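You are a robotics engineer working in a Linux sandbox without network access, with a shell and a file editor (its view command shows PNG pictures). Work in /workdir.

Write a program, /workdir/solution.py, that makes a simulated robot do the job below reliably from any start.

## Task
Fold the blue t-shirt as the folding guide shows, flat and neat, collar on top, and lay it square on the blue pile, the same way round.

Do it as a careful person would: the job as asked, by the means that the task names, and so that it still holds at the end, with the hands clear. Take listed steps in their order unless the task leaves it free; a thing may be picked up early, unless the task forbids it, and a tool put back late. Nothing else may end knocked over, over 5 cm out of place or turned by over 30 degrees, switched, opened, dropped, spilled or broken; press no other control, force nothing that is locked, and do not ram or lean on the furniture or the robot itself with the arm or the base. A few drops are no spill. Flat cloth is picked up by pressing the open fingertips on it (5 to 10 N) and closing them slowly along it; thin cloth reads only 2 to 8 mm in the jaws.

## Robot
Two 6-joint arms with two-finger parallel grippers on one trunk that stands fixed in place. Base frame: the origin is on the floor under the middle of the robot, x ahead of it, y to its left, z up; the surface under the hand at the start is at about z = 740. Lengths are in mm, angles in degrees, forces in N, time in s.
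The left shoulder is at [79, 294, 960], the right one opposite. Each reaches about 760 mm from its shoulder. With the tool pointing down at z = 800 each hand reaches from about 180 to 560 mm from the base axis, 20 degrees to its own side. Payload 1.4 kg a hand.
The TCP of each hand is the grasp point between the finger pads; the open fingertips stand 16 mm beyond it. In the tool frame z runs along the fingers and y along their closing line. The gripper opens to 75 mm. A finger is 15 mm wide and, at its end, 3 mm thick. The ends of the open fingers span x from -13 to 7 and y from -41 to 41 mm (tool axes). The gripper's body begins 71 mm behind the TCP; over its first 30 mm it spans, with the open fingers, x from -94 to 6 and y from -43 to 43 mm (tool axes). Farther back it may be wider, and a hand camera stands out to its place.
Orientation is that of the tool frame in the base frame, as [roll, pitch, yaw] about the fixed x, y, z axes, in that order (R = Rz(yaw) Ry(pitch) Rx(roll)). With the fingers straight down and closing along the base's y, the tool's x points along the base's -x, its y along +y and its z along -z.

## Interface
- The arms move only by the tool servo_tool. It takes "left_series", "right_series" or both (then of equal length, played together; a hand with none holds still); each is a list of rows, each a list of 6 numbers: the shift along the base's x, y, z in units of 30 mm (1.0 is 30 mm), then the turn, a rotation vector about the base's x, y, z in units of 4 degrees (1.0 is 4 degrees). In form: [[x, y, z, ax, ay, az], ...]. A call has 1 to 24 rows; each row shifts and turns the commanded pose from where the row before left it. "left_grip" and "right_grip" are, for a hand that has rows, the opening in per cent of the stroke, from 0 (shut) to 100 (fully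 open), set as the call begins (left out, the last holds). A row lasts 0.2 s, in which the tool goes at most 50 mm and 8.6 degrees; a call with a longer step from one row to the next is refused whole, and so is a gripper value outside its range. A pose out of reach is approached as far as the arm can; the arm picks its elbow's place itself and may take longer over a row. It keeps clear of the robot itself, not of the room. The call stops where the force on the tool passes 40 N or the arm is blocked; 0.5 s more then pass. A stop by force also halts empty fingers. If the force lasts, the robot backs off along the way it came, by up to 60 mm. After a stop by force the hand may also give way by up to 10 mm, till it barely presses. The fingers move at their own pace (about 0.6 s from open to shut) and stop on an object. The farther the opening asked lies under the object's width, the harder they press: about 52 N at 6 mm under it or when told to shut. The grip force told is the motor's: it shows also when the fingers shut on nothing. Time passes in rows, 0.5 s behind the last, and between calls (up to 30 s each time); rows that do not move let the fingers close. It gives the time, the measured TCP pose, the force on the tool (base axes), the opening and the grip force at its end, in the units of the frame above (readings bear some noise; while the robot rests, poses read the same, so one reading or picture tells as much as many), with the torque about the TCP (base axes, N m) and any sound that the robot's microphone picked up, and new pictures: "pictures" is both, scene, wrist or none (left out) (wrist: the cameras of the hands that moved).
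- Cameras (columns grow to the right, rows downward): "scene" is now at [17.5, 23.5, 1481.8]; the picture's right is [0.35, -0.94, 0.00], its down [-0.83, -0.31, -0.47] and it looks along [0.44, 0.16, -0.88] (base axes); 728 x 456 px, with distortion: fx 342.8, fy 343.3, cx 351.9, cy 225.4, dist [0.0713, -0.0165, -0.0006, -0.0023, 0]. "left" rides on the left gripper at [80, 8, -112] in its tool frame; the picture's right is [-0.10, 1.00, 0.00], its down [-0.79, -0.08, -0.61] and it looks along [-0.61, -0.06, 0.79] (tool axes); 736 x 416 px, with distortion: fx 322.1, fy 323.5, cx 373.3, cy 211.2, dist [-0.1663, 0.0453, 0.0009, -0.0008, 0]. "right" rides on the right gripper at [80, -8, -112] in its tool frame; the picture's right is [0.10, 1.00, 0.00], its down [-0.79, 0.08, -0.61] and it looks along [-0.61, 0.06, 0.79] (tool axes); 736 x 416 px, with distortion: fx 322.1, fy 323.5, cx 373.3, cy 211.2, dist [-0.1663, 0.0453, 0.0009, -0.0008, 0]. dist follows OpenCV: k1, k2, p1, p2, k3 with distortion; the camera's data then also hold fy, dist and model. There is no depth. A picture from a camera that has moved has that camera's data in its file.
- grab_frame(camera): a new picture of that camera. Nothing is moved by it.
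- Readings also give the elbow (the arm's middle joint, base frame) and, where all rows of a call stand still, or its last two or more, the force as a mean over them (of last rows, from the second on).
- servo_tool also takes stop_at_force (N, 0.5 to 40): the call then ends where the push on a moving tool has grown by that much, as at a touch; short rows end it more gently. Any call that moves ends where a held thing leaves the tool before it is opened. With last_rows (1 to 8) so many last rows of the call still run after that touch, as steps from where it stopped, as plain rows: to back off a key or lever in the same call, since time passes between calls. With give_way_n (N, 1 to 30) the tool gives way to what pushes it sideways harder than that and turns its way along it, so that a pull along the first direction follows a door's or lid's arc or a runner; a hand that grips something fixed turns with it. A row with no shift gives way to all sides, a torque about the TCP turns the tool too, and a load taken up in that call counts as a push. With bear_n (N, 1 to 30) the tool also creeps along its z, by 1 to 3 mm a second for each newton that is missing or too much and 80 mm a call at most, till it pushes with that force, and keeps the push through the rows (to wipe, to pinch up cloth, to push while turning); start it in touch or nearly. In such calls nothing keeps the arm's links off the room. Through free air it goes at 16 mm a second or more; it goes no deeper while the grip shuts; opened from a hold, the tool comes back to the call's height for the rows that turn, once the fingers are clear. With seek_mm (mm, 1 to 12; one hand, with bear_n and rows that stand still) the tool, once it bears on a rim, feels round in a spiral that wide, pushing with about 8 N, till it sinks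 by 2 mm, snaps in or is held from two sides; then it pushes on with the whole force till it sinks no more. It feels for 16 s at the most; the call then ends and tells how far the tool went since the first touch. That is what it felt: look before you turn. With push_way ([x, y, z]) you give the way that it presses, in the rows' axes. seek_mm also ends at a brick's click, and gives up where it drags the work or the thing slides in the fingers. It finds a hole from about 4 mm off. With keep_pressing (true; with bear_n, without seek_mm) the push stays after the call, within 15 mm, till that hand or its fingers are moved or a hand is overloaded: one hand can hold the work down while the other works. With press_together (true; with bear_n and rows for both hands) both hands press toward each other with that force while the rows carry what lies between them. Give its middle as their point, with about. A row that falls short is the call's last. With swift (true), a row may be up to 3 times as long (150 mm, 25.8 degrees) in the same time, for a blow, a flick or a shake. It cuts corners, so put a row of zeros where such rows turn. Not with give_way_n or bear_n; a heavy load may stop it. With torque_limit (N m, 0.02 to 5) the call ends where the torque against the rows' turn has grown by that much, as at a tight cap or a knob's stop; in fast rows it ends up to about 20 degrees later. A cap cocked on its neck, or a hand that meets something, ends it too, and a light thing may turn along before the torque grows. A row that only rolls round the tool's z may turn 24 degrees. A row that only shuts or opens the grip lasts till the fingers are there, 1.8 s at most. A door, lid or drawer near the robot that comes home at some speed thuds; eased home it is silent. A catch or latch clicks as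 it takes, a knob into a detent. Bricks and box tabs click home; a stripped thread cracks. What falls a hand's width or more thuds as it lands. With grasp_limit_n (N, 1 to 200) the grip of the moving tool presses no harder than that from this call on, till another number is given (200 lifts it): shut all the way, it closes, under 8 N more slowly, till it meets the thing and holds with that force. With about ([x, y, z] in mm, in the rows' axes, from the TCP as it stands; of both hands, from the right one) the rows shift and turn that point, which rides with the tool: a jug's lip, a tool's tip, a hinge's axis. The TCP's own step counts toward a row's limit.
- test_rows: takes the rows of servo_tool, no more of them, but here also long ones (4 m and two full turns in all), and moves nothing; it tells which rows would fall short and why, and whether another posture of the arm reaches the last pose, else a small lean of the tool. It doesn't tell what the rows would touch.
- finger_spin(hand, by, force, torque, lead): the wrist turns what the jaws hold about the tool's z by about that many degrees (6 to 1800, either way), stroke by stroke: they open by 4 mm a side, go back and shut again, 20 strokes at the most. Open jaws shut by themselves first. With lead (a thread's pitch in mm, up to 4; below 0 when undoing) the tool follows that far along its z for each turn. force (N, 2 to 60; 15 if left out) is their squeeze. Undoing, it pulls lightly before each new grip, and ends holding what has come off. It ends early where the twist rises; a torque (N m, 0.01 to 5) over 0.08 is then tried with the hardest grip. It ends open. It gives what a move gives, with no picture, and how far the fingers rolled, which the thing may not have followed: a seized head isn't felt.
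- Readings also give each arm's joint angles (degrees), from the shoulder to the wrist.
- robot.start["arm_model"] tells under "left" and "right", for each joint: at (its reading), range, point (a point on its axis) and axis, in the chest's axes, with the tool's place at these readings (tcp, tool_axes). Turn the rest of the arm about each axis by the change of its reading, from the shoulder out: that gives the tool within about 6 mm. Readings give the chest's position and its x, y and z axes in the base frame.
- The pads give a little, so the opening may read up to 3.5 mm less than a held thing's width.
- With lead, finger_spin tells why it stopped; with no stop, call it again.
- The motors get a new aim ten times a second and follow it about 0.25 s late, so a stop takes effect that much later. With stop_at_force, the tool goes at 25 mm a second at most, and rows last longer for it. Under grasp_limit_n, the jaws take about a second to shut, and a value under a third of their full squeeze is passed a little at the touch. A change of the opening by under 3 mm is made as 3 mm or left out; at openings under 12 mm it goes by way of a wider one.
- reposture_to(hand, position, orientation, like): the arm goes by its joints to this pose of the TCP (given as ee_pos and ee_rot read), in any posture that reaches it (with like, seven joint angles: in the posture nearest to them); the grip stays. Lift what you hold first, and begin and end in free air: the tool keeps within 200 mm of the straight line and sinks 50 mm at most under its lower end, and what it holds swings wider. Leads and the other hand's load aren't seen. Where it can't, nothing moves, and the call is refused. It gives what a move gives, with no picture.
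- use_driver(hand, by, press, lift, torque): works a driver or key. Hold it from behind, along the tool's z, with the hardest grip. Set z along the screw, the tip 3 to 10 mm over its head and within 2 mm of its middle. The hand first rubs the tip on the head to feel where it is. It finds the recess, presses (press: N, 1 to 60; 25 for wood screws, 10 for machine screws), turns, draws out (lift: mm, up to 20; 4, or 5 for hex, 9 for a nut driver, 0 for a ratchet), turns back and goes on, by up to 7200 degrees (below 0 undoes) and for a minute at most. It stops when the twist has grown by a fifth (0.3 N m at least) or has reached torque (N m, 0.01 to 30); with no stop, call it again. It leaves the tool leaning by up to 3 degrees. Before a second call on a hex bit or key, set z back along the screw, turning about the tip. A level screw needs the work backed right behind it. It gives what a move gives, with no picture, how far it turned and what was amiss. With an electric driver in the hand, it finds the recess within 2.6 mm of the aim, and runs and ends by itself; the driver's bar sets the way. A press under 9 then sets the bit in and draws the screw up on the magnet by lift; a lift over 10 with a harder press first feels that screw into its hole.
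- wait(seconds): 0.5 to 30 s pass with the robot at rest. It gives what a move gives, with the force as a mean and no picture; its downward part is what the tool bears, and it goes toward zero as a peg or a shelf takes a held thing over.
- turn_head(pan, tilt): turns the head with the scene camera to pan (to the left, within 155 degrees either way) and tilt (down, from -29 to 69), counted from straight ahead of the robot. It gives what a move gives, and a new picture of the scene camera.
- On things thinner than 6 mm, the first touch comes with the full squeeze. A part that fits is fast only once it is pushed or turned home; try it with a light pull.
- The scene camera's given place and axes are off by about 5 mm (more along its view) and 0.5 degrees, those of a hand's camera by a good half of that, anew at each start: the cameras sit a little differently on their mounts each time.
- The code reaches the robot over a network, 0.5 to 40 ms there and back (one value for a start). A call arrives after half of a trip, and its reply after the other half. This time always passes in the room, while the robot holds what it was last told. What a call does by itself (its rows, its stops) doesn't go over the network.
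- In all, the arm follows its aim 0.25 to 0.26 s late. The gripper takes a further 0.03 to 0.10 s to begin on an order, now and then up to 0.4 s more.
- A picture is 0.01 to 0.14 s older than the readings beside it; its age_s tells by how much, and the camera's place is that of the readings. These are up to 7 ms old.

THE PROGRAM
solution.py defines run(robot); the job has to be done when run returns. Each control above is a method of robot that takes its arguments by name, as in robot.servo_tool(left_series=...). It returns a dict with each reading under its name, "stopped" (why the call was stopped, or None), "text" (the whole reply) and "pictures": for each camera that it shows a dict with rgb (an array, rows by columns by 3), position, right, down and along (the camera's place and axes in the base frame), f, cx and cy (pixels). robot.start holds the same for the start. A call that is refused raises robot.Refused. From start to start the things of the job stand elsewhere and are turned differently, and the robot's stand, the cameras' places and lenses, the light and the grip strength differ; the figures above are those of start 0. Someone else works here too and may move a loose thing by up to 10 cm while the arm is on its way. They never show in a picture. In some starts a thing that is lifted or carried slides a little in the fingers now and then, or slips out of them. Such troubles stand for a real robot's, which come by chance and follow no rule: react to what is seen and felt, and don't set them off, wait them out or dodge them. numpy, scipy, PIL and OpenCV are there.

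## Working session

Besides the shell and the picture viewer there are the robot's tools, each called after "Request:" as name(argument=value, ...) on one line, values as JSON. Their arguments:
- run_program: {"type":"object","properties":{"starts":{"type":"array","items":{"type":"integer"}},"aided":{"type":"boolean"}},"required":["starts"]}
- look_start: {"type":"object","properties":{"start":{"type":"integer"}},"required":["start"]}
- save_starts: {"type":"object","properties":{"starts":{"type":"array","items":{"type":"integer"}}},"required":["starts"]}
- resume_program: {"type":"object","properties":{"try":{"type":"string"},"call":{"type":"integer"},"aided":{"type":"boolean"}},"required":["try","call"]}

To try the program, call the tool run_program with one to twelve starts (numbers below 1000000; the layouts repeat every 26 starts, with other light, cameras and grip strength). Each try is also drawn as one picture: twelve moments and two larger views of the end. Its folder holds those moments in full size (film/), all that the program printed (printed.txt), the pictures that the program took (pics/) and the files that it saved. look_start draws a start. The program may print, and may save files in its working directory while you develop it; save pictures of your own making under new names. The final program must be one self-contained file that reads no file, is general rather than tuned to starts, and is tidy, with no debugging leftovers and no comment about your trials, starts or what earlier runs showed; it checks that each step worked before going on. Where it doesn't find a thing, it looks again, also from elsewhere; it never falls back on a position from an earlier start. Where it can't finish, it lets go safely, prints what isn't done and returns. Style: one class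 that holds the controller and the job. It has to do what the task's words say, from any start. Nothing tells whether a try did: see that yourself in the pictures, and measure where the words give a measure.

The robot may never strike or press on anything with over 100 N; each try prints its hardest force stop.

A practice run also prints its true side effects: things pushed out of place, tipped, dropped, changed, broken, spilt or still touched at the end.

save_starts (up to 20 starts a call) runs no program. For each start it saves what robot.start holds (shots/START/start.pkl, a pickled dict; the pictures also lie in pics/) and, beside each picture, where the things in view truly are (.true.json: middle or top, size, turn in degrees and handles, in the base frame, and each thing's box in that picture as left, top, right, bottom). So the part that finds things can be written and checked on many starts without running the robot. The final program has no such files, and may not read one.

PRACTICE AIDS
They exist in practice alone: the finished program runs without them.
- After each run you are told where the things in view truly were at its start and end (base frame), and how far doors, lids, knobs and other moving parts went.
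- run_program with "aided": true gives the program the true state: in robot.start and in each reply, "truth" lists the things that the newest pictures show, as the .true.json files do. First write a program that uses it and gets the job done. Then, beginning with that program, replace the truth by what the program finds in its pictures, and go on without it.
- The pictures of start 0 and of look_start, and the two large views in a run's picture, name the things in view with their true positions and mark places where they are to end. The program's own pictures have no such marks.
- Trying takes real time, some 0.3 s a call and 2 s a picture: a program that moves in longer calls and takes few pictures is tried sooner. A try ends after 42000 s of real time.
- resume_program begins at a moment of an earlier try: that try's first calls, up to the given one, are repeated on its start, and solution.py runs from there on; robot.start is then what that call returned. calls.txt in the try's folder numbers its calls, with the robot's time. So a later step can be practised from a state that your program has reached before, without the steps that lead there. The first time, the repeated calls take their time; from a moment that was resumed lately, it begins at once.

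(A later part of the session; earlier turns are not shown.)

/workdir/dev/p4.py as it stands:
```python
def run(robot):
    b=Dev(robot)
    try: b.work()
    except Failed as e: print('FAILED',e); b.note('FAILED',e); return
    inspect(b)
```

```bash
cd /workdir/dev && ls && cat mk.sh && wc -l core.py acts.py devtail.py p4.py dry.py fake.py && cat core.py
```

```text
acts.py
acts_old.py
acts_v2.py
acts_v3.py
bot2.py
core.py
core_v3.py
crop.py
devtail.py
dry.py
e1.py
e10.py
e11.py
e12.py
e13.py
e14.py
e15.py
e16.py
e17.py
e18.py
e19.py
e2.py
e20.py
e21.py
e3.py
e4.py
e5.py
e6.py
e7.py
e8.py
e9.py
fake.py
hem.py
kin.py
lib.py
mk.sh
mont.py
p1.py
p2.py
p3.py
p4.py
pinches.py
see.py
sheet.py
stack.py
tops.py
topv.py
vis.py
zoom.py
cd /workdir/dev; cat core.py acts.py devtail.py "$@" > ../solution.py
  361 core.py
  338 acts.py
   54 devtail.py
    5 p4.py
   12 dry.py
   31 fake.py
  801 total
"""Folds the blue t-shirt as the guide shows and lays it on the blue pile.

Points on the table are complex numbers x + iy (mm). A frame is a pair (origin, heading): in the shirt's frame the real
part runs from the hem to the collar and the imaginary part to the left. Heights count from the table.
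"""
from itertools import product
from types import SimpleNamespace

import cv2
import numpy as np
from scipy.optimize import least_squares
from scipy.spatial import cKDTree
from scipy.spatial.transform import Rotation

TABLE = 740.0
FINGERTIP = 16.0                                    # beyond the TCP
NEAREST = 208.0                                     # the least x at which a hand works clear of the robot's base
HEM_X = 234.0                                       # the same for a hand that closes along x
HANDS = ('left', 'right')
SIDE = {'left': 1, 'right': -1}
SHOULDER = {'left': 60 + 300j, 'right': 60 - 300j}
JOINTS = [0, 1, 3, 4, 5, 6]                         # the third of the seven readings is no joint

# The left half of the spread shirt, from the hem's corner round the sleeve to the middle of the collar.
BODY = [165j, 261 + 165j, 250 + 204j, 333 + 256j, 342 + 253j, 394 + 166j]
COLLAR = [429 + 78j, 444 + 54j, 433 + 28j, 430]
# The left half of a folded shirt, from its middle.
FOLDED = [-115, -113 + 80j, -100 + 89j, 84 + 89j, 104 + 51j, 93 + 26j, 90]
PILE_HEIGHT = 60.0


class Failed(Exception):
    """A step that could not be done."""


def turn(degrees):
    return np.exp(1j * np.radians(degrees))


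def unit(z):
    return z / abs(z)


def out_of(frame, points):
    return frame[0] + frame[1] * points


def into(frame, points):
    return (points - frame[0]) / frame[1]


def xy(points):
    return np.stack([np.real(points), np.imag(points)], -1)


def lifted(points, height):
    return np.stack(np.broadcast_arrays(np.real(points), np.imag(points), TABLE + height), -1)


def ring(left, right):
    return np.r_[left, np.conj(right)[::-1]]


def along(polygon, step=1.0):
    """Points all round a closed polygon."""
    return np.concatenate([np.linspace(a, b, max(1, int(abs(b - a) / step)), endpoint=False)
                           for a, b in zip(polygon, np.roll(polygon, -1))])


def disc(radius):
    return cv2.getStructuringElement(cv2.MORPH_ELLIPSE, (2 * int(round(radius)) + 1,) * 2)


def pose(tip, height, heading, lean=0j):
    """The TCP's pose with the fingertips at a place. The fingers close across the heading; lean tells where to and by
    how many degrees they point away from straight down."""
    rotation = (Rotation.from_rotvec([np.imag(lean), -np.real(lean), 0], degrees=True)
                * Rotation.from_rotvec([0, 0, np.angle(heading)])).as_matrix() @ np.diag([-1.0, 1.0, -1.0])
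    return lifted(tip, height) - FINGERTIP * rotation[:, 2], rotation


def parts(position, rotation):
    """The tip, height, heading and lean of a pose."""
    tip, fingers = position + FINGERTIP * rotation[:, 2], rotation[:, 2]
    lean = np.degrees(np.arctan2(np.hypot(*fingers[:2]), -fingers[2])) * np.exp(1j * np.arctan2(fingers[1], fingers[0]))
    roll = pose(0j, 0, 1, lean)[1].T @ rotation
    return complex(*tip[:2]), tip[2] - TABLE, complex(roll[0, 0], -roll[1, 0]), lean


class ShirtFolder:
    def __init__(self, robot):
        self.robot = robot
        self.state = robot.start
        self.offset = {hand: np.zeros(3) for hand in HANDS}     # a hand's reading less its place as the head sees it
        self.aim = {hand: self.measured(hand) for hand in HANDS}
        self.arms = {hand: {key: np.array(value) for key, value in robot.start['arm_model'][hand].items()}
                     for hand in HANDS}
        self.chest = np.array([0.0, 0.0, robot.start['chest position'][2]])
        self.scene = self.shirt = self.packet = self.pile = None
        self.home = None                            # the pile's own place, once it has been moved
        self.pile_height = PILE_HEIGHT
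        self.halves = {1: BODY, -1: BODY}           # each half's outline; None while it is being folded

    # ---- the arms' geometry ----

    def forward(self, hand, angles):
        """The tool's position and rotation, and a point on and the direction of each joint's axis."""
        arm = self.arms[hand]
        rotation, shift, points, axes = np.eye(3), self.chest - self.offset[hand], [], []
        turns = Rotation.from_rotvec(arm['axis'][JOINTS] * (angles - arm['at'][JOINTS])[:, None], degrees=True)
        for point, axis, step in zip(arm['point'][JOINTS], arm['axis'][JOINTS], turns.as_matrix()):
            points.append(rotation @ point + shift)
            axes.append(rotation @ axis)
            shift = shift + rotation @ (point - step @ point)
            rotation = rotation @ step
        return rotation @ arm['tcp'] + shift, rotation @ arm['tool_axes'].T, np.array(points), np.array(axes)

    def solve(self, hand, poses):
        """The joint angles at the last of these poses, or None if one of them is out of easy reach."""
        low, high = self.arms[hand]['range'][JOINTS].T + np.array([[3], [-3]])
        low[2] = 20
        bearing = np.angle(complex(*poses[0][0][:2]) - SHOULDER[hand], deg=True)
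        angles = np.array([-SIDE[hand] * bearing, 40, 100, 40, 90, 0])
        for position, rotation in poses:
            for _ in range(25):
                p, r, points, axes = self.forward(hand, angles)
                error = np.r_[position - p, 200 * Rotation.from_matrix(rotation @ r.T).as_rotvec()]
                if np.linalg.norm(error) < 0.5:
                    break
                jacobian = np.vstack([np.cross(axes, p - points).T, 200 * axes.T])
                step = np.degrees(np.linalg.solve(jacobian.T @ jacobian + 100 * np.eye(6), jacobian.T @ error))
                angles = np.clip(angles + step * min(1, 25 / np.abs(step).max()), low, high)
            else:
                return None
        return angles

    def swing(self, hand, start, goal, steps=4):
        """Poses that lead evenly, by the joints, from one pose to another."""
        a, b = self.solve(hand, [start]), self.solve(hand, [goal])
        if a is None or b is None:
            return [goal] * steps
        return [self.forward(hand, a + (b - a) * i / steps)[:2] for i in range(1, steps)] + [goal]

    def easy(self, hand, tip, height, heading, lean=0j):
        """That pose, leaning away from the shoulder as much more as its reach asks for."""
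        outward = unit(tip - SHOULDER[hand])
        for extra in range(0, 81, 5):
            if self.solve(hand, [pose(tip + 10 * outward, height, heading, lean + extra * outward)]) is not None:
                return pose(tip, height, heading, lean + extra * outward)
        raise Failed('a place is out of the %s hand\'s reach' % hand)

    # ---- motion ----

    def measured(self, hand):
        return (self.state[hand + '_ee_pos'] - self.offset[hand],
                Rotation.from_euler('xyz', self.state[hand + '_ee_rot'], degrees=True).as_matrix())

    def correct(self, hand, error):
        self.offset[hand] = self.offset[hand] + error
        self.aim[hand] = self.aim[hand][0] - error, self.aim[hand][1]

    def holds(self, hands, least=0.9):
        return all(least < self.state[hand + '_gripper_width'] < 20 for hand in hands)

    def shifted(self, hand, shift=0j, rise=0):
        return self.aim[hand][0] + np.r_[xy(shift), rise], self.aim[hand][1]

    def move(self, paths, speed=245, rest=0, opening=None, pictures='none', **options):
        """Leads the hands through their poses together. Tells whether they got to the end."""
        rows, aim = {hand: [] for hand in paths}, dict(self.aim)
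        for goals in zip(*paths.values()):
            steps = [np.r_[p - aim[hand][0], Rotation.from_matrix(r @ aim[hand][1].T).as_rotvec(degrees=True)]
                     for hand, (p, r) in zip(paths, goals)]
            seconds = max(max(np.linalg.norm(s[:3]) / speed, np.linalg.norm(s[3:]) / 42) for s in steps)
            count = max(1, int(np.ceil(seconds / 0.2)))
            for hand, step, goal in zip(paths, steps, goals):
                rows[hand] += [list(step / count / [30, 30, 30, 4, 4, 4])] * count
                aim[hand] = goal
        if opening is not None:
            options.update({hand + '_grip': opening / 0.75 for hand in paths})
        rows = {hand + '_series': series + [[0] * 6] * rest for hand, series in rows.items()}
        total = len(next(iter(rows.values())))
        for first in range(0, total, 24):
            self.servo(pictures=pictures if first + 24 >= total else 'none', **options,
                       **{name: series[first:first + 24] for name, series in rows.items()})
            if self.state['stopped'] or 'out of reach' in self.state['text']:
                self.aim.update({hand: self.measured(hand) for hand in paths})
                return False
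        self.aim = aim
        return True

    def servo(self, **arguments):
        self.state = self.robot.servo_tool(**arguments)

    def stay(self, hands, rows, **options):
        return self.move({hand: [self.aim[hand]] for hand in hands}, rest=rows - 1, **options)

    def park(self, hands=HANDS):
        """Takes the hands up and to the sides, out of the head's view of the work."""
        places = {'left': pose(260 + 470j, 194, turn(20)), 'right': pose(200 - 600j, 194, turn(-30))}
        for _ in range(3):
            paths = {}
            for hand in hands:
                tip, height, heading, lean = parts(*self.aim[hand])
                up = self.easy(hand, tip, max(height, 130), heading, lean)
                paths[hand] = [up] + self.swing(hand, up, places[hand])
            if self.move(paths):
                return
        raise Failed('an arm cannot be taken aside')

    # ---- seeing ----

    @staticmethod
    def project(picture, points):
        rays = points - picture['position']
        depth = np.maximum(rays @ picture['along'], 1e-3)
        x, y = rays @ picture['right'] / depth, rays @ picture['down'] / depth
        k1, k2, p1, p2, k3 = picture['dist']
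        r2 = x * x + y * y
        gain = 1 + r2 * (k1 + r2 * (k2 + r2 * k3))
        column = picture['f'] * (x * gain + 2 * p1 * x * y + p2 * (r2 + 2 * x * x)) + picture['cx']
        row = picture['fy'] * (y * gain + p1 * (r2 + 2 * y * y) + 2 * p2 * x * y) + picture['cy']
        return [np.where(r2 < 3, value, -1e4).astype(np.float32) for value in (column, row)]

    def view(self, picture, height, corner=120 - 760j, size=760 + 1320j, grain=1.5):
        """A picture laid onto a level plane, with masks of blue cloth and bare table and the edge between them."""
        def blueness(image):
            return (image[..., 2] - image[..., 0]) / (image.sum(-1) + 15)

        grid = corner + np.arange(0, size.real, grain)[:, None] + 1j * np.arange(0, size.imag, grain)
        column, row = self.project(picture, lifted(grid, height))
        image = cv2.GaussianBlur(picture['rgb'].astype(np.float32), (0, 0), 0.7)
        counts, levels = np.histogram(blueness(image), np.arange(0.11, 0.4, 0.01))
        cloth_level = levels[counts.argmax()] + 0.005 if counts.max() > 300 else 0.2
        inside = (column > 1) & (row > 1) & (column < image.shape[1] - 2) & (row < image.shape[0] - 2)
        image = cv2.remap(image, column, row, cv2.INTER_LINEAR)
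        blue, light = blueness(image) - cloth_level, image.mean(-1)
        core = cv2.morphologyEx(np.uint8((blue > -0.11) & inside), cv2.MORPH_OPEN, disc(3 / grain))
        table = cv2.morphologyEx(np.uint8((blue < -0.285) & inside & (light > 35)), cv2.MORPH_OPEN, disc(2 / grain))
        cloth = np.uint8(blue > -0.21) & cv2.dilate(core, disc(4 / grain))
        rim = (cloth > cv2.erode(cloth, disc(1))) & (cv2.dilate(table, disc(6 / grain)) > 0)
        return SimpleNamespace(picture=picture, height=height, corner=corner, grain=grain, grid=grid, blue=blue,
                               light=light, cloth=cloth, table=table, edge=grid[rim])

    @staticmethod
    def fill(view, polygon):
        mask = np.zeros(view.cloth.shape, np.uint8)
        return cv2.fillPoly(mask, [np.int32(np.round(xy((polygon - view.corner) / view.grain)[:, ::-1]))], 1)

    @staticmethod
    def sample(view, image, points):
        index = np.float32(xy(np.atleast_2d(points - view.corner) / view.grain))
        return cv2.remap(np.float32(image), index[..., 1], index[..., 0], cv2.INTER_LINEAR)

    @staticmethod
    def fit(edge, model, frame, reaches=(20, 12, 8, 5)):
        """Moves a frame till its model lies on the edge. Also gives the share of the model that has edge on it."""
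        def moved(x):
            return frame[0] + complex(x[0], x[1]), frame[1] * turn(x[2] / 4)

        tree, x = cKDTree(xy(model)), np.zeros(3)
        for reach in reaches:
            near = edge[tree.query(xy(into(moved(x), edge)))[0] < reach]
            if len(near) < 20:
                return frame, 0.0
            x = least_squares(lambda x: np.r_[tree.query(xy(into(moved(x), near)))[0], 0.03 * x], x,
                              loss='soft_l1', f_scale=2, max_nfev=20).x
        return moved(x), np.mean(cKDTree(xy(into(moved(x), edge))).query(xy(model))[0] < 4)

    def search(self, view, outline, known, angles):
        """The frame in which an outline covers cloth best. known tells which places round the outline count."""
        grain, reach = 4 * view.grain, 340
        size, middle = int(reach / grain), complex(outline.real.max() + outline.real.min()) / 2
        image = cv2.copyMakeBorder((np.float32(view.cloth) - view.table)[::4, ::4], *[size] * 4, cv2.BORDER_CONSTANT)
        steps = np.arange(-size, size + 1) * grain
        best = (-np.inf, None)
        for heading in turn(angles):
            shape = np.zeros((2 * size + 1,) * 2, np.uint8)
            cv2.fillPoly(shape, [np.int32(np.round(xy((outline - middle) * heading / grain)[:, ::-1])) + size], 1)
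            weight = (2.0 * shape - cv2.dilate(shape, disc(4))) * known((steps[:, None] + 1j * steps) / heading + middle)
            _, score, _, (j, i) = cv2.minMaxLoc(cv2.matchTemplate(image, np.float32(weight), cv2.TM_CCORR))
            if score > best[0]:
                best = score, (view.corner + grain * complex(i, j) - middle * heading, heading)
        return best[1]

    def find_print(self, view):
        """The frame of a folded shirt that lies face up, from the white words and the yellow bar under them."""
        solid = cv2.morphologyEx(view.cloth, cv2.MORPH_CLOSE, disc(20 / view.grain))
        marks = np.uint8(view.blue < -0.12) & cv2.erode(solid, disc(12 / view.grain))
        count, labels = cv2.connectedComponents(cv2.dilate(marks, disc(10 / view.grain)))
        best = (0, None)
        for label in range(1, count):
            mark = (labels == label) & (marks > 0)
            points = view.grid[mark]
            if not 900 < len(points) * view.grain ** 2 < 6000:
                continue
            for heading in turn(np.arange(-180, 180, 3)):
                local = into((points.mean(), heading), points)
                bar = local.real < np.percentile(local.real, 1) + 10
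                span = np.ptp(local.imag[bar])
                score = bar.sum() * view.grain ** 2 * (view.blue[mark][bar].mean() < view.blue[mark][~bar].mean() + 0.03)
                if 65 < span < 105 and 50 < np.ptp(local.real) < 90 and score > best[0]:
                    best = score, (points[bar], heading)
        if best[1] is None:
            return None
        bar, heading = best[1]
        heading = heading * np.sqrt(unit(-np.sum(((bar - bar.mean()) / heading) ** 2)))
        return bar.mean() + 65 * heading, heading

    def shadow(self, view, frame, low, high):
        """The outline that a stack of folded shirts between two heights has in a view."""
        eye = view.picture['position']
        foot, outline = complex(*eye[:2]), out_of(frame, ring(FOLDED, FOLDED))
        return [foot + (outline - foot) * (eye[2] - TABLE - view.height) / (eye[2] - TABLE - h) for h in (low, high)]

    def look(self, height=3):
        """A new view of the table from the head, with the pile found and blanked out."""
        picture = self.robot.grab_frame(camera='scene')['pictures']['scene']
        self.pile = self.find_print(self.view(picture, self.pile_height, grain=2)) or self.pile
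        view = self.scene = self.view(picture, height)
        if self.pile:
            hull = cv2.convexHull(np.float32(xy(np.concatenate(self.shadow(view, self.pile, 0, self.pile_height)))))[:, 0]
            pile = cv2.dilate(self.fill(view, hull[:, 0] + 1j * hull[:, 1]), disc(14 / view.grain))
            view.bare = view.cloth & (1 - pile)
            view.edge = view.edge[self.sample(view, pile, view.edge)[0] == 0]

    def find_shirt(self):
        """Finds the shirt's frame in the newest view, by those parts of its outline that are known."""
        def known(points):
            return np.all([(side * points.imag < 60) | (half is not None) for side, half in self.halves.items()], 0)

        outline = ring(*[list(self.halves[side] or [90j]) + COLLAR for side in (1, -1)])
        model = along(outline)
        model, share = model[known(model)], 0
        if self.shirt:
            frame, share = self.fit(self.scene.edge, model, self.shirt)
        if share < 0.7:
            angles = np.angle(self.shirt[1], deg=True) + np.arange(-36, 37, 6) if self.shirt else np.arange(-180, 180, 6)
            other, better = self.fit(self.scene.edge, model, self.search(self.scene, outline, known, angles))
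            if better > share:
                frame, share = other, better
        if share > 0.4:
            self.shirt = frame
        return share

    def locate(self, hand, picture, point):
        """Matches a hand's picture with the head's round a point: the shift between them, and how well they agree."""
        def signed(view):
            return np.where(view.cloth, 1.0, -1.0 * cv2.dilate(view.table, disc(3)))

        size, slack = 60, 24
        near = self.view({**picture, 'position': picture['position'] - self.offset[hand]}, self.scene.height,
                         point - size * (1 + 1j), (2 * size + 0.5) * (1 + 1j), 1)
        bell = np.exp(-0.5 * (np.arange(-size, size + 1) / 30) ** 2)
        patch = np.float32(signed(near) * np.outer(bell, bell))
        steps = np.arange(-size - slack, size + slack + 1)
        far = self.sample(self.scene, signed(self.scene), point + steps[:, None] + 1j * steps)
        shifts = np.arange(-slack, slack + 1)[:, None] + 1j * np.arange(-slack, slack + 1)
        scores = cv2.matchTemplate(cv2.GaussianBlur(far, (0, 0), 1.5), patch, cv2.TM_CCORR) - 0.5 * abs(shifts) ** 2
        return -shifts.flat[scores.argmax()], scores.max() / max(np.abs(patch).sum(), 500)
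```

```bash
cd /workdir/dev && cat acts.py
```

```text
    def see_shirt(self):
        """Finds the shirt and the pile, with the head turned another way if need be."""
        for pan, tilt in ((15, 55), (-30, 55), (0, 45), (-8, 62)):
            self.look()
            if self.pile and self.find_shirt() > 0.4:
                return
            self.state = self.robot.turn_head(pan=pan, tilt=tilt)
        raise Failed('the shirt or the pile is not to be seen')

    def rim(self, side):
        """The edge of one half of the shirt, in the shirt's frame and mirrored to the left."""
        points = into(self.shirt, self.scene.edge)
        points = points.real + 1j * side * points.imag
        return points[(points.real > -30) & (points.real < 440) & (points.imag > 40) & (points.imag < 290)]

    def on_shirt(self, side, point):
        return out_of(self.shirt, complex(point.real, side * point.imag))

    def see_packet(self, heading):
        """Finds the folded shirt on the table: its frame near a heading, its size, and its cloth in that frame."""
        self.look(4)
        count, labels, stats, _ = cv2.connectedComponentsWithStats(cv2.morphologyEx(self.scene.bare, cv2.MORPH_OPEN, disc(3)))
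        if count < 2:
            raise Failed('the folded shirt is not to be seen')
        cloth = self.scene.grid[labels == 1 + stats[1:, cv2.CC_STAT_AREA].argmax()]
        (x, y), _, angle = cv2.minAreaRect(np.float32(xy(cloth)))
        frame = complex(x, y), max(turn(angle + np.arange(4) * 90), key=lambda h: (h / heading).real)
        low, high = [complex(*np.percentile(xy(into(frame, cloth)), share, 0)) for share in (3, 97)]
        frame = out_of(frame, (low + high) / 2), frame[1]
        self.packet = SimpleNamespace(frame=frame, size=(high - low) / 0.94, cloth=into(frame, cloth))

    # ---- handling cloth ----

    def press(self, paths, force, **options):
        """Leads the hands through their poses while they bear down on what is under them."""
        done = self.move(paths, bear_n=force, push_way=[0, 0, -1], **options)
        for hand in paths:
            self.aim[hand] = self.shifted(hand, rise=self.measured(hand)[0][2] - self.aim[hand][0][2] - 4 * done)
        return done

    def touch(self, hands):
        """Lowers the hands, step by step, till they rest on what is under them."""
        for _ in range(14):
            loads = {hand: self.state[hand + '_ft_force'][2] for hand in hands}
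            hands = [hand for hand, load in loads.items() if not 5 < load < 18]
            if not hands:
                return True
            self.move({hand: [self.shifted(hand, rise=np.clip((loads[hand] - 11) / 3, -3, 1))] for hand in hands})
        return False

    def pinch(self, grips, bite, opening, tilt, thickness=3, force=8):
        """Pinches cloth by an edge: one finger pins it, bite away from the edge, and the other one comes in to it,
        kept low by the tilt. grips gives each hand's (edge, outward normal, heading, pitch). Gives the places that
        are pinned, or None if the cloth is not there as the head saw it."""
        def over(hand, height):
            edge, normal, heading, pitch = grips[hand]
            return pose(edge - normal * (bite - half.real), level + height, heading, pitch * heading - tilt * normal)

        half = opening / 2 * turn(tilt)
        level = max(half.imag + 1, thickness - half.imag)
        if not self.move({hand: self.swing(hand, self.aim[hand], self.easy(hand, *parts(*over(hand, 110)))) + [over(hand, 24)]
                          for hand in grips}, opening=opening, pictures='wrist'):
            return None
        pictures = self.state['pictures']
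        lags = {hand: (self.measured(hand)[0] - self.aim[hand][0]) * [0.5, 0.5, 1] for hand in grips}
        for touched in (False, True):               # the felt height of the table sharpens what the pictures tell
            found = {hand: self.locate(hand, pictures[hand], grip[0]) for hand, grip in grips.items()}
            if min(match for _, match in found.values()) < 0.75:
                return None
            for hand, (shift, _) in found.items():
                self.correct(hand, np.r_[xy(shift), 0])
            if touched and max(abs(shift) for shift, _ in found.values()) < 6:
                break
            paths = {hand: [self.shifted(hand, rise=16), over(hand, 16)] * touched for hand in grips}
            for hand in grips:
                position, rotation = over(hand, 3 if touched else 7)
                paths[hand].append((position - lags[hand], rotation))
            if not (self.move(paths, speed=100) and self.touch(grips)):
                return None
            for hand in grips:
                self.correct(hand, [0, 0, parts(*self.measured(hand))[1] - level])
        places = {hand: parts(*self.measured(hand))[0] - grip[1] * half.real for hand, grip in grips.items()}
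        paths = {hand: [self.shifted(hand, heading * 3 * (pitch < 0) - normal * half.real, -0.6 * half.imag)]
                 for hand, (_, normal, heading, pitch) in grips.items()}
        return places if self.press(paths, force, speed=40, opening=0, rest=1, grasp_limit_n=45) else None

    def let_go(self, hands):
        if self.holds(hands[:1], -1):
            self.stay(hands, 1, opening=30)
        self.move({hand: [self.easy(hand, *parts(*self.shifted(hand, rise=45)))] for hand in hands}, speed=100)
        self.park(hands)

    def slide(self, places, shift, opening):
        """Presses open fingertips on the cloth and draws it along the table."""
        paths = {}
        for hand, place in places.items():
            far = max(place, place + shift, key=lambda point: abs(point - SHOULDER[hand]))
            stance = parts(*self.easy(hand, far, 0, unit(far - SHOULDER[hand])))[2:]
            paths[hand] = self.swing(hand, self.aim[hand], self.easy(hand, place, 70, *stance)) + [pose(place, 11, *stance)]
        if self.move(paths, opening=opening) and self.touch(places):
            self.press({hand: [self.shifted(hand, shift)] for hand in places}, 6, speed=60)
        self.park(list(places))

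    def make_room(self, places, opening):
        """Draws the shirt away, by places near its shoulders, if its hem lies too near the robot's base."""
        for _ in range(3):
            short = HEM_X - min(self.on_shirt(side, 58j).real + self.offset[hand][0] for hand, side in SIDE.items())
            if short <= 0:
                return
            points = [out_of(self.shirt, place) for place in places]
            hands = HANDS if len(points) == 2 else [HANDS[int(points[0].imag < 0)]]
            self.slide(dict(zip(hands, points)), short + 8, opening)
            self.shirt = self.shirt[0] + short / 2, self.shirt[1]
            self.see_shirt()

    # ---- sides and sleeves in ----

    def turn_in(self, hand, edge, normal, goal, goal_normal, grip, arch, back=0):
        """Takes the cloth by an edge and lays that edge over to a goal, like a page."""
        place = edge - normal * (grip[0] - grip[1] / 2)
        heading, last = [1j * n * np.sign((1j * n).real) for n in (normal, goal_normal)]
        for pitch in (-float(np.interp(place.real, [200, 290], [18, 0])), 0, 10, 20, 30, 38):
            beyond = place + 25 * unit(place - SHOULDER[hand])
            if self.solve(hand, [pose(beyond, height, heading, pitch * heading) for height in (30, 0)]) is not None:
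                break
        else:
            raise Failed('the shirt lies out of the %s hand\'s reach' % hand)
        places = self.pinch({hand: (edge, normal, heading, pitch)}, *grip)
        if places is None or not self.holds([hand]):
            return self.let_go([hand])
        start = places[hand]
        end = out_of((goal, goal_normal), np.conj(into((edge, normal), start)))
        for extra in range(0, 71, 5):
            lean = min(pitch, 0) * last - back * goal_normal + extra * unit(end - SHOULDER[hand])
            drop = max(24, 40 - pose(end, 0, last, lean)[1][2] @ CAMERA)
            path = [pose(start + (end - start) * (0.35 * (1 - np.cos(np.pi * share)) + 0.3 * share),
                         arch * abs(end - start) / 2 * np.sin(np.pi * share) + drop * share,
                         heading * (last / heading) ** share, pitch * heading * (1 - share) + lean * share)
                    for share in np.arange(1, 11) / 10]
            away = pose(end + 15 * goal_normal, drop, last, lean)
            if self.solve(hand, path + [away]) is not None:
                break
        done = self.move({hand: path}, speed=200)
        self.stay([hand], 1, opening=22)
        if done:
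            self.move({hand: [away, self.easy(hand, end + 5 * goal_normal, drop + 56, last, lean)]}, speed=150)
        self.park([hand])

    def fold_corner(self, side):
        for grip in ((26, 40, 9), (35, 30, 0), (28, 42, 4), (40, 34, 0)):
            outward = 1j * side * self.shirt[1]
            tab = max(16, NEAREST - self.on_shirt(side, 165j).real, NEAREST - self.on_shirt(side, 30j).real)
            self.turn_in(HANDS[side < 0], self.on_shirt(side, tab + 165j), outward,
                         self.on_shirt(side, tab + 1j * (2 * HEM_CREASE - 165)), -outward, grip, 0.8, 10)
            self.halves[side] = None
            self.see_shirt()
            rim = self.rim(side)
            if rim.imag[rim.real < 40].max(initial=0) < 145:
                return
        raise Failed('the hem\'s corner cannot be folded in')

    def fold_sleeve(self, side):
        cuff = unit(BODY[2] - BODY[3])
        for grip in ((16, 28, 0), (18, 30, 0), (24, 38, 6), (35, 30, 0)):
            rim = self.rim(side)
            rim = rim[(rim.real > 170) & (rim.real < 400)]
            tip = rim[np.argmax(rim.imag + 0.15 * rim.real)]
            gap = abs(rim - tip)
            hem = rim[(gap > 18) & (gap < 80) & (rim.real < tip.real - 0.5 * gap)]
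            run = cuff * np.sqrt(unit(np.sum(((hem - hem.mean()) / cuff) ** 2)))
            edge = hem.mean() + run * (((tip - hem.mean()) / run).real + 35)
            goal = np.conj(338 + 256j + 35 * cuff) + 2j * SLEEVE_CREASE
            origin = self.on_shirt(side, 0j)
            self.turn_in(HANDS[side < 0], self.on_shirt(side, edge), self.on_shirt(side, -1j * run) - origin,
                         self.on_shirt(side, goal), self.on_shirt(side, np.conj(-1j * cuff)) - origin, grip, 0.9)
            self.see_shirt()
            rim = self.rim(side)
            if np.sum((rim.real > 170) & (rim.imag > 170)) < 15:
                rim = rim[(rim.real > 20) & (rim.real < 400)]
                slope, width = np.polyfit(rim.real, rim.imag, 1)
                self.halves[side] = [1j * width, 420 + 1j * (width + 420 * slope)]
                return
        raise Failed('a sleeve cannot be folded in')

    # ---- hem up to the collar ----

    def take_end(self, left, right, grip, least):
        """Pinches the near end of the cloth at two places. Gives their middle and half their distance, or None."""
        across = unit(left - right)
        pitch = 25 if abs(left - right) > 134 else 30
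        places = self.pinch({'left': (left, 1j * across, -across, pitch), 'right': (right, 1j * across, across, pitch)}, *grip)
        if places is None or not self.holds(HANDS, least):
            return self.let_go(HANDS)
        return (places['left'] + places['right']) / 2, abs(places['left'] - places['right']) / 2

    def carry(self, half, way, **options):
        """Moves the hands side by side. Each step of the way is (middle, heading, height, forward lean)."""
        if not self.move({hand: [self.easy(hand, middle + 1j * side * half * heading, height, -1j * side * heading,
                                           (lean - 30j * side) * heading) for middle, heading, height, lean in way]
                          for hand, side in SIDE.items()}, **{'speed': 150, **options}):
            raise Failed('the hands were stopped while carrying the shirt')

    def fold_hem(self):
        lift, drop = 200, 34
        for grip in ((24, 36, 6, 7), (28, 42, 9, 7), (34, 44, 3, 7)):
            held = self.take_end(*[self.on_shirt(side, 1j * max(self.halves[side][0].imag - 24, 54)) for side in (1, -1)], grip, 0.9)
            if held:
                break
            self.see_shirt()
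        else:
            raise Failed('the hem cannot be taken')
        (middle, half), heading = held, self.shirt[1]
        top = middle + (240 - middle.real) * heading
        self.carry(half, [(middle, heading, 70, 10), (top, heading, lift, 20)])
        self.look()
        cloth = into((top, heading), self.scene.grid[cv2.morphologyEx(self.scene.bare, cv2.MORPH_OPEN, disc(2)) > 0])
        origin = np.percentile(cloth.real[(abs(cloth.imag) < 130) & (cloth.real < 425)], 99.9) - 442
        fold, end = origin + 215, origin + HEM_END - grip[0]
        first, last = complex(-fold, lift), complex(end - fold, drop)
        spokes = [(first * (last / first) ** share, 20 - 40 * share) for share in np.arange(1, 9) / 8]
        self.carry(half, [(top + (fold + spoke.real) * heading, heading, spoke.imag, lean) for spoke, lean in spokes])
        self.stay(HANDS, 1, opening=24)
        self.carry(half, [(top + (end + 20) * heading, heading, drop, -20)])
        self.park()
        self.see_packet(heading)
        if abs(self.packet.size - PACKET) > 55:
            raise Failed('the hem did not come to lie at the collar')

    # ---- turn over, on the pile ----

    def turn_round(self, goal):
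        """Turns the folded shirt on the table, under the spread fingertips of the left hand, till it lies at a goal."""
        for _ in range(4):
            middle, heading = self.packet.frame
            angle = (np.angle(goal[1] / heading, deg=True) + 120) % 360 - 120
            if abs(angle) < 14 and abs(middle - goal[0]) < 45:
                return
            angle = min(angle + 15 * np.sign(angle), 215)
            first = unit((middle + goal[0]) / 2 - SHOULDER['left']) * turn(-angle / 2)
            above = self.easy('left', middle, 80, first)
            if self.move({'left': self.swing('left', self.aim['left'], above) + [pose(middle, 20, first)]}, opening=75) and self.touch(['left']):
                height = parts(*self.aim['left'])[1]
                self.press({'left': [pose(middle + (goal[0] - middle) * share, height, first * turn(angle * share))
                                     for share in np.arange(1, 13) / 12]}, 6)
            self.park(['left'])
            self.see_packet(goal[1])
        raise Failed('the folded shirt cannot be turned round')

    def plan_push(self, goal):
        """The right hand's poses for the one push on a side of the pile that brings it nearest to a goal."""
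        def after(way, bend, length):
            return out_of(self.pile, way * length * turn(bend * length / 2)), self.pile[1] * turn(bend * length)

        def miss(push):
            normal, slant, bend, length = push
            origin, heading = after(-normal * turn(slant), bend, length)
            return abs(origin - goal[0]) + 100 * abs(heading - goal[1]) + 0.3 * abs(slant) + 30 * abs(bend)

        def beside(frame, gap, height):
            tip, outward = out_of(frame, contact + gap * normal), normal * frame[1]
            if normal == -1:
                return pose(tip, height, -outward, -38 * outward)
            arm = tip - SHOULDER['right']
            return pose(tip, height, outward, np.interp(abs(arm) + 0.4 * height, [470, 600], [0, 28]) * unit(arm) - 6 * outward)

        kinds = product((1, 1j, -1, -1j), range(-12, 13, 4), np.linspace(-0.2, 0.2, 9))
        pushes = [min((kind + (length,) for length in range(15, most, 5)), key=miss) for kind, most in product(kinds, (130, 420))]
        for normal, slant, bend, length in sorted(pushes, key=miss):
            depth = abs(114 * normal.real + 94 * normal.imag)
            aside = 112 * bend + depth * np.tan(np.radians(slant))      # where the line of the push meets that side
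            contact = normal * complex(depth + 3, aside)
            frames = [after(-normal * turn(slant), bend, way) for way in np.linspace(0, length, 2 + length // 70)]
            path = ([beside(frames[0], 32, height) for height in (110, 12)] + [beside(frame, 0, 12) for frame in frames]
                    + [beside(frames[-1], 20, height) for height in (12, 120)])
            nearest = min((position + rotation @ corner)[0] for position, rotation in path for corner in (CAMERA, WRIST))
            if abs(aside) < 160 - depth and nearest > 232 and self.solve('right', path) is not None:
                return path
        raise Failed('the pile is out of reach')

    def shift_pile(self, goal, slack, most):
        """Pushes the pile along the table till it is within slack of a goal, or at the worst within most."""
        for allowed in np.linspace(slack, most, 6):
            if abs(self.pile[0] - goal[0]) < allowed and abs(np.angle(self.pile[1] / goal[1], deg=True)) < allowed / 2:
                return
            path = self.plan_push(goal)
            if self.move({'right': self.swing('right', self.aim['right'], path[0])}, opening=75):
                self.move({'right': path[1:]}, speed=110)
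            self.park(['right'])
            self.look()
        raise Failed('the pile cannot be pushed to its place')

    def take_shoulders(self):
        """Pinches the shoulders and the hem on them together. Gives the grips and the length from there to the fold."""
        for grip in ((62, 58, 12, 9, 10), (68, 60, 15, 9, 10), (72, 66, 10, 9, 10)):
            self.see_packet(self.packet.frame[1])
            frame, cloth, ends = self.packet.frame, self.packet.cloth, []
            for side in (-1, 1):
                across = side * max(np.max(side * cloth.imag[abs(cloth.real - 55) < 4]) - 26, 56)
                ends.append(complex(cloth.real[abs(cloth.imag - across - 5 * side) < 4].max(), across))
            end = np.real(ends).mean()
            held = self.take_end(*out_of(frame, end + 1j * np.imag(ends)), grip, 4.6)
            if held:
                return (*held, end - grip[0] - np.percentile(cloth.real, 1) - 4)
        raise Failed('the shoulders cannot be taken')

    def lay_on_pile(self):
        middle, half, length = self.take_shoulders()
        heading, half, top = -self.packet.frame[1], half + 2, PILE_HEIGHT + length + 35
        self.carry(half, [(middle + out * heading, heading, height, lean)
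                          for out, height, lean in ((0, 30, 10), (30, 100, 10), (80, 150, 5), (80, top, 0))])
        way = [(out_of(self.pile, out - 112), self.pile[1], PILE_HEIGHT + height, lean) for out, height, lean in (
            (-12, length + 35, 0), (-10, length + 12, 0), (5, length - 8, 0), (0.35 * length, 0.83 * length, -5),
            (0.68 * length, 0.63 * length, -12), (0.9 * length, 0.37 * length, -20), (length, 28, -25), (length + 70, 26, -25))]
        self.carry(half, way[:-1])
        self.stay(HANDS, 1, opening=32)
        self.carry(half, way[-1:], speed=90)        # the near fingers brush the collar flat
        self.park()
        under, self.pile_height = self.pile, PILE_HEIGHT + 22
        self.look()
        self.home = out_of(self.home, into(under, self.pile[0])), self.home[1] * self.pile[1] / under[1]

    def work(self):
        self.park()
        self.state = self.robot.turn_head(pan=-8, tilt=62)
        self.see_shirt()
        self.make_room([375 + 115j, 375 - 115j], 50)
        for side in (1, -1):
            self.fold_corner(side)
            self.fold_sleeve(side)
        self.make_room([385], 30)
        self.fold_hem()
        self.turn_round((np.clip(self.packet.frame[0].real, 400, 430) + 125j, -1 + 0j))
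        self.home = self.pile
        self.shift_pile((np.clip(self.pile[0].real - 50, 340, 400) - 140j, turn(8)), 35, 60)
        self.lay_on_pile()
        self.shift_pile(self.home, 20, 38)
```

```bash
cd /workdir/dev && cat devtail.py p4.py dry.py fake.py
```

```text
import os, sys, time, pickle
ARM={'left': {'at': [30.26, 14.54, 0.0, 94.37, 71.42, 90.22, 29.86], 'range': [[-148.0, 173.0], [-88.0, 118.0], [0.0, 0.0], [2.0, 175.0], [-88.0, 88.0], [2.0, 178.0], [-118.0, 118.0]], 'point': [[60.0, 300.0, -40.9], [77.3, 289.9, 0.0], [77.3, 289.9, 0.0], [134.5, 256.5, 255.5], [351.5, 129.9, 232.9], [385.3, 110.2, 158.7], [351.0, 130.3, 123.6]], 'axis': [[0.0, 0.0, -1.0], [0.504, 0.8637, 0.0], [0.0, 0.0, 0.0], [0.504, 0.8637, 0.0], [0.504, 0.8637, 0.0], [0.8637, -0.504, -0.0057], [0.003, -0.0062, 1.0]], 'slides': [False, False, False, False, False, False, False], 'tcp': [306.6, 131.5, -7.2], 'tool_axes': [[-1.0, 0.0071, 0.003], [0.0071, 1.0, 0.0062], [-0.003, 0.0062, -1.0]]}, 'right': {'at': [16.27, 13.65, 0.0, 95.47, 70.62, 89.68, 15.95], 'range': [[-148.0, 173.0], [-88.0, 118.0], [0.0, 0.0], [2.0, 175.0], [-88.0, 88.0], [2.0, 178.0], [-118.0, 118.0]], 'point': [[60.0, -300.0, -40.9], [79.2, -294.4, 0.0], [79.2, -294.4, 0.0], [139.0, -276.9, 256.5], [380.1, -206.5, 233.0], [418.3, -195.4, 159.2], [380.5, -206.2, 123.7]], 'axis': [[0.0, 0.0, 1.0], [-0.2802, 0.9599, 0.0], [0.0, 0.0, 0.0], [-0.2802, 0.9599, 0.0], [-0.2802, 0.9599, 0.0], [-0.9599, -0.2802, -0.0046], [0.0029, 0.0066, -1.0]], 'slides': [False, False, False, False, False, False, False], 'tcp': [336.9, -205.6, -7.4], 'tool_axes': [[-1.0, -0.0056, -0.0029], [-0.0057, 1.0, 0.0066], [0.0029, 0.0066, -1.0]]}}
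class Dev(ShirtFolder):
    shots={'pinch.press':'wrist','lay_on_pile.carry':'both'}
    def __init__(s,robot):
        robot.start.setdefault('arm_model',ARM); robot.start.setdefault('chest position',[0,0,960])
        super().__init__(robot); s.T0=time.time(); s.f=open('log.txt','w'); s.n=0
        s.start=int(os.getcwd().split('start')[-1].split('_')[0]) if 'start' in os.getcwd() else -1; s.v=s.start//26; s.k=int(os.path.basename(os.getcwd())[:3]) if os.path.basename(os.getcwd())[:3].isdigit() else 0
        class P:
            def __getattr__(_,name):
                def call(**a):
                    r=getattr(robot,name)(**a); s.n+=1
                    if name=='grab_frame' and r.get('truth'):
                        T=r['truth']; t=[x for x in T if x['name']=='blue t-shirt']
                        s.note(s.n,'look',{k:v for k,v in (t[0] if t else {}).items() if k in('centre','top_z','corners','own_corners','neck')},'PILE',[(x['centre'][:2],x['yaw']) for x in T if x['name'].startswith('folded')])
                    return r
                return call
        s.robot=P()
        for name in ('make_room','fold_corner','fold_sleeve','fold_hem','turn_round','shift_pile','lay_on_pile'):
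            def wrap(*a,name=name,f=getattr(s,name)):
                s.note('STAGE',name,'call',s.n,'real %.0f'%(time.time()-s.T0))
                pickle.dump({k:getattr(s,k) for k in ('offset','aim','shirt','packet','pile','home','pile_height','halves')},open('state_%03d.pkl'%s.n,'wb'))
                return f(*a)
            setattr(s,name,wrap)
    def note(s,*a): print(*a,file=s.f,flush=True)
    def profile(s,side):
        r=s.rim(side); return [int(r.imag[abs(r.real-u)<3].max(initial=0)) for u in (10,50,100,150,200,250,300,350,400)]
    def fr(s,f): return '%d,%d %.0fdeg'%(f[0].real,f[0].imag,np.angle(f[1],deg=True)) if f else None
    def look(s,*a): super().look(*a); s.note('pile',s.fr(s.pile))
    def find_shirt(s):
        r=super().find_shirt(); s.note('shirt',s.fr(s.shirt),round(r,2),s.shirt and (s.profile(1),s.profile(-1))); return r
    def see_packet(s,h): super().see_packet(h); s.note('packet',s.fr(s.packet.frame),np.round(s.packet.size))
    def locate(s,h,*a):
        r=super().locate(h,*a); s.note('locate',h,r[0],round(r[1],2),'offset',s.offset[h].round(1)); return r
    def move(s,paths,**k):
        tag=sys._getframe(1).f_code.co_name
        if tag in('stay','press','carry'): tag=sys._getframe(2).f_code.co_name+'.'+tag
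        if tag in s.shots: k['pictures']=s.shots[tag]
        ok=super().move(paths,**k); r=s.state
        for h in paths:
            p,R=s.measured(h)
            s.note(s.n,tag,h[0],'t',r['time_s'],p.round(1),'off',(p-paths[h][-1][0]).round(1),'F',r[h+'_ft_force'],'cop',s.cop(h),'w',r[h+'_gripper_width'],(r['stopped'] or '')[:110],r.get('sound') or '')
        for l in r['text'].split('\n'):
            if 'short' in l: s.note('   !',l)
        return ok
    def cop(s,h):
        p,R=s.measured(h); F=np.array(s.state[h+'_ft_force']); T=1000*np.array(s.state[h+'_wrist_torque'])-np.cross(16*R[:,2],F)
        return round(float((R.T@T)[0]/(R.T@F)[2])) if F[2]>4 else '-'
def inspect(b):
    Q=b.pile
    for back in (10,40,70):
        g=pose(out_of(Q,-back+0j),215,Q[1],(back-50)/2*Q[1])
        if b.solve('right',[g]) is not None: break
    b.move({'right':b.swing('right',b.aim['right'],g)},opening=75,pictures='wrist')
def run(robot):
    b=Dev(robot)
    try: b.work()
    except Failed as e: print('FAILED',e); b.note('FAILED',e); return
    inspect(b)
def run(robot):
    b=Dev(robot); b.locate=lambda *a:(0j,1); b.park(); b.pile=(338-425j,turn(-8))
    def t(f,*a):
        try: f(*a)
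        except Failed as e: print(e)
    if len(sys.argv)<3:
        b.see_shirt(); t(b.make_room,[375+115j,375-115j],50); t(b.fold_corner,1); t(b.fold_sleeve,1); t(b.fold_sleeve,-1); b.halves={1:[80j,420+90j],-1:[80j,420+90j]}; t(b.fold_hem)
    else:
        b.see_packet(1); t(b.turn_round,(400+125j,-1+0j)); b.home=b.pile; t(b.shift_pile,(340-140j,turn(8)),35,60); b.holds=lambda *a:True
        look=b.look
        def l(*a): look(*a); b.pile=(400-150j,turn(0))
        b.look=l; t(b.lay_on_pile)
"""dry run of solution.py with still pictures, to catch slips of the pen"""
import sys,os,pickle,copy,numpy as np,glob
sys.path.insert(0,'/workdir/dev'); from vis import load
from scipy.spatial.transform import Rotation as Rot
st=int(sys.argv[1]); os.makedirs(f'/tmp/f_start{st}',exist_ok=True); os.chdir(f'/tmp/f_start{st}')
ns={}; exec(compile(open('/workdir/solution.py').read(),'solution.py','exec'),ns)
import kin
class R:
    class Refused(Exception): pass
    def __init__(s):
        s.start=pickle.load(open(f'/workdir/shots/{st%26}/start.pkl','rb')); s.r=copy.deepcopy(s.start); s.k=kin.K
        if len(sys.argv)>2: s.r['pictures']['scene']=load(sys.argv[2])
    def servo_tool(s,**a):
        for h in ('left','right'):
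            rows=a.get(h+'_series')
            if rows is None: continue
            assert 1<=len(rows)<=24
            p=np.array(s.r[h+'_ee_pos']); M=Rot.from_euler('xyz',s.r[h+'_ee_rot'],degrees=True); q=np.array(s.r[h+'_joint angles'])[kin.IDX]
            for i,w in enumerate(np.array(rows,float)):
                assert np.linalg.norm(w[:3])*30<=50.01 and np.linalg.norm(w[3:])*4<=8.601,w
                p=p+30*w[:3]; M=Rot.from_rotvec(4*w[3:],degrees=True)*M; q,e=s.k[h].ik(p,M.as_matrix(),q,0)
                if e>3: print('unreachable',h,p.round(),q.round(),round(e))
            s.r[h+'_ee_pos']=list(p.round(1)); s.r[h+'_ee_rot']=list(M.as_euler('xyz',degrees=True)); s.r[h+'_joint angles']=list(np.insert(q,2,0))
            s.r[h+'_ft_force']=[0,0,8.0 if p[2]<762 else 0.0]
            if h+'_grip' in a: s.r[h+'_gripper_width']=max(2.5,a[h+'_grip']*.75)
        s.r['time_s']+=.5+.2*len(rows if rows is not None else a['left_series']); return copy.deepcopy(s.r)
    def turn_head(s,**a): return copy.deepcopy(s.r)
    def grab_frame(s,**a): return dict(copy.deepcopy(s.r),truth=[dict(name='blue t-shirt',neck=[520,20,742])])
    def wait(s,**a): return copy.deepcopy(s.r)
    def test_rows(s,**a): return {'text':'ok','stopped':None}
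r=R(); ns['run'](r); print('time',r.r['time_s'])
```

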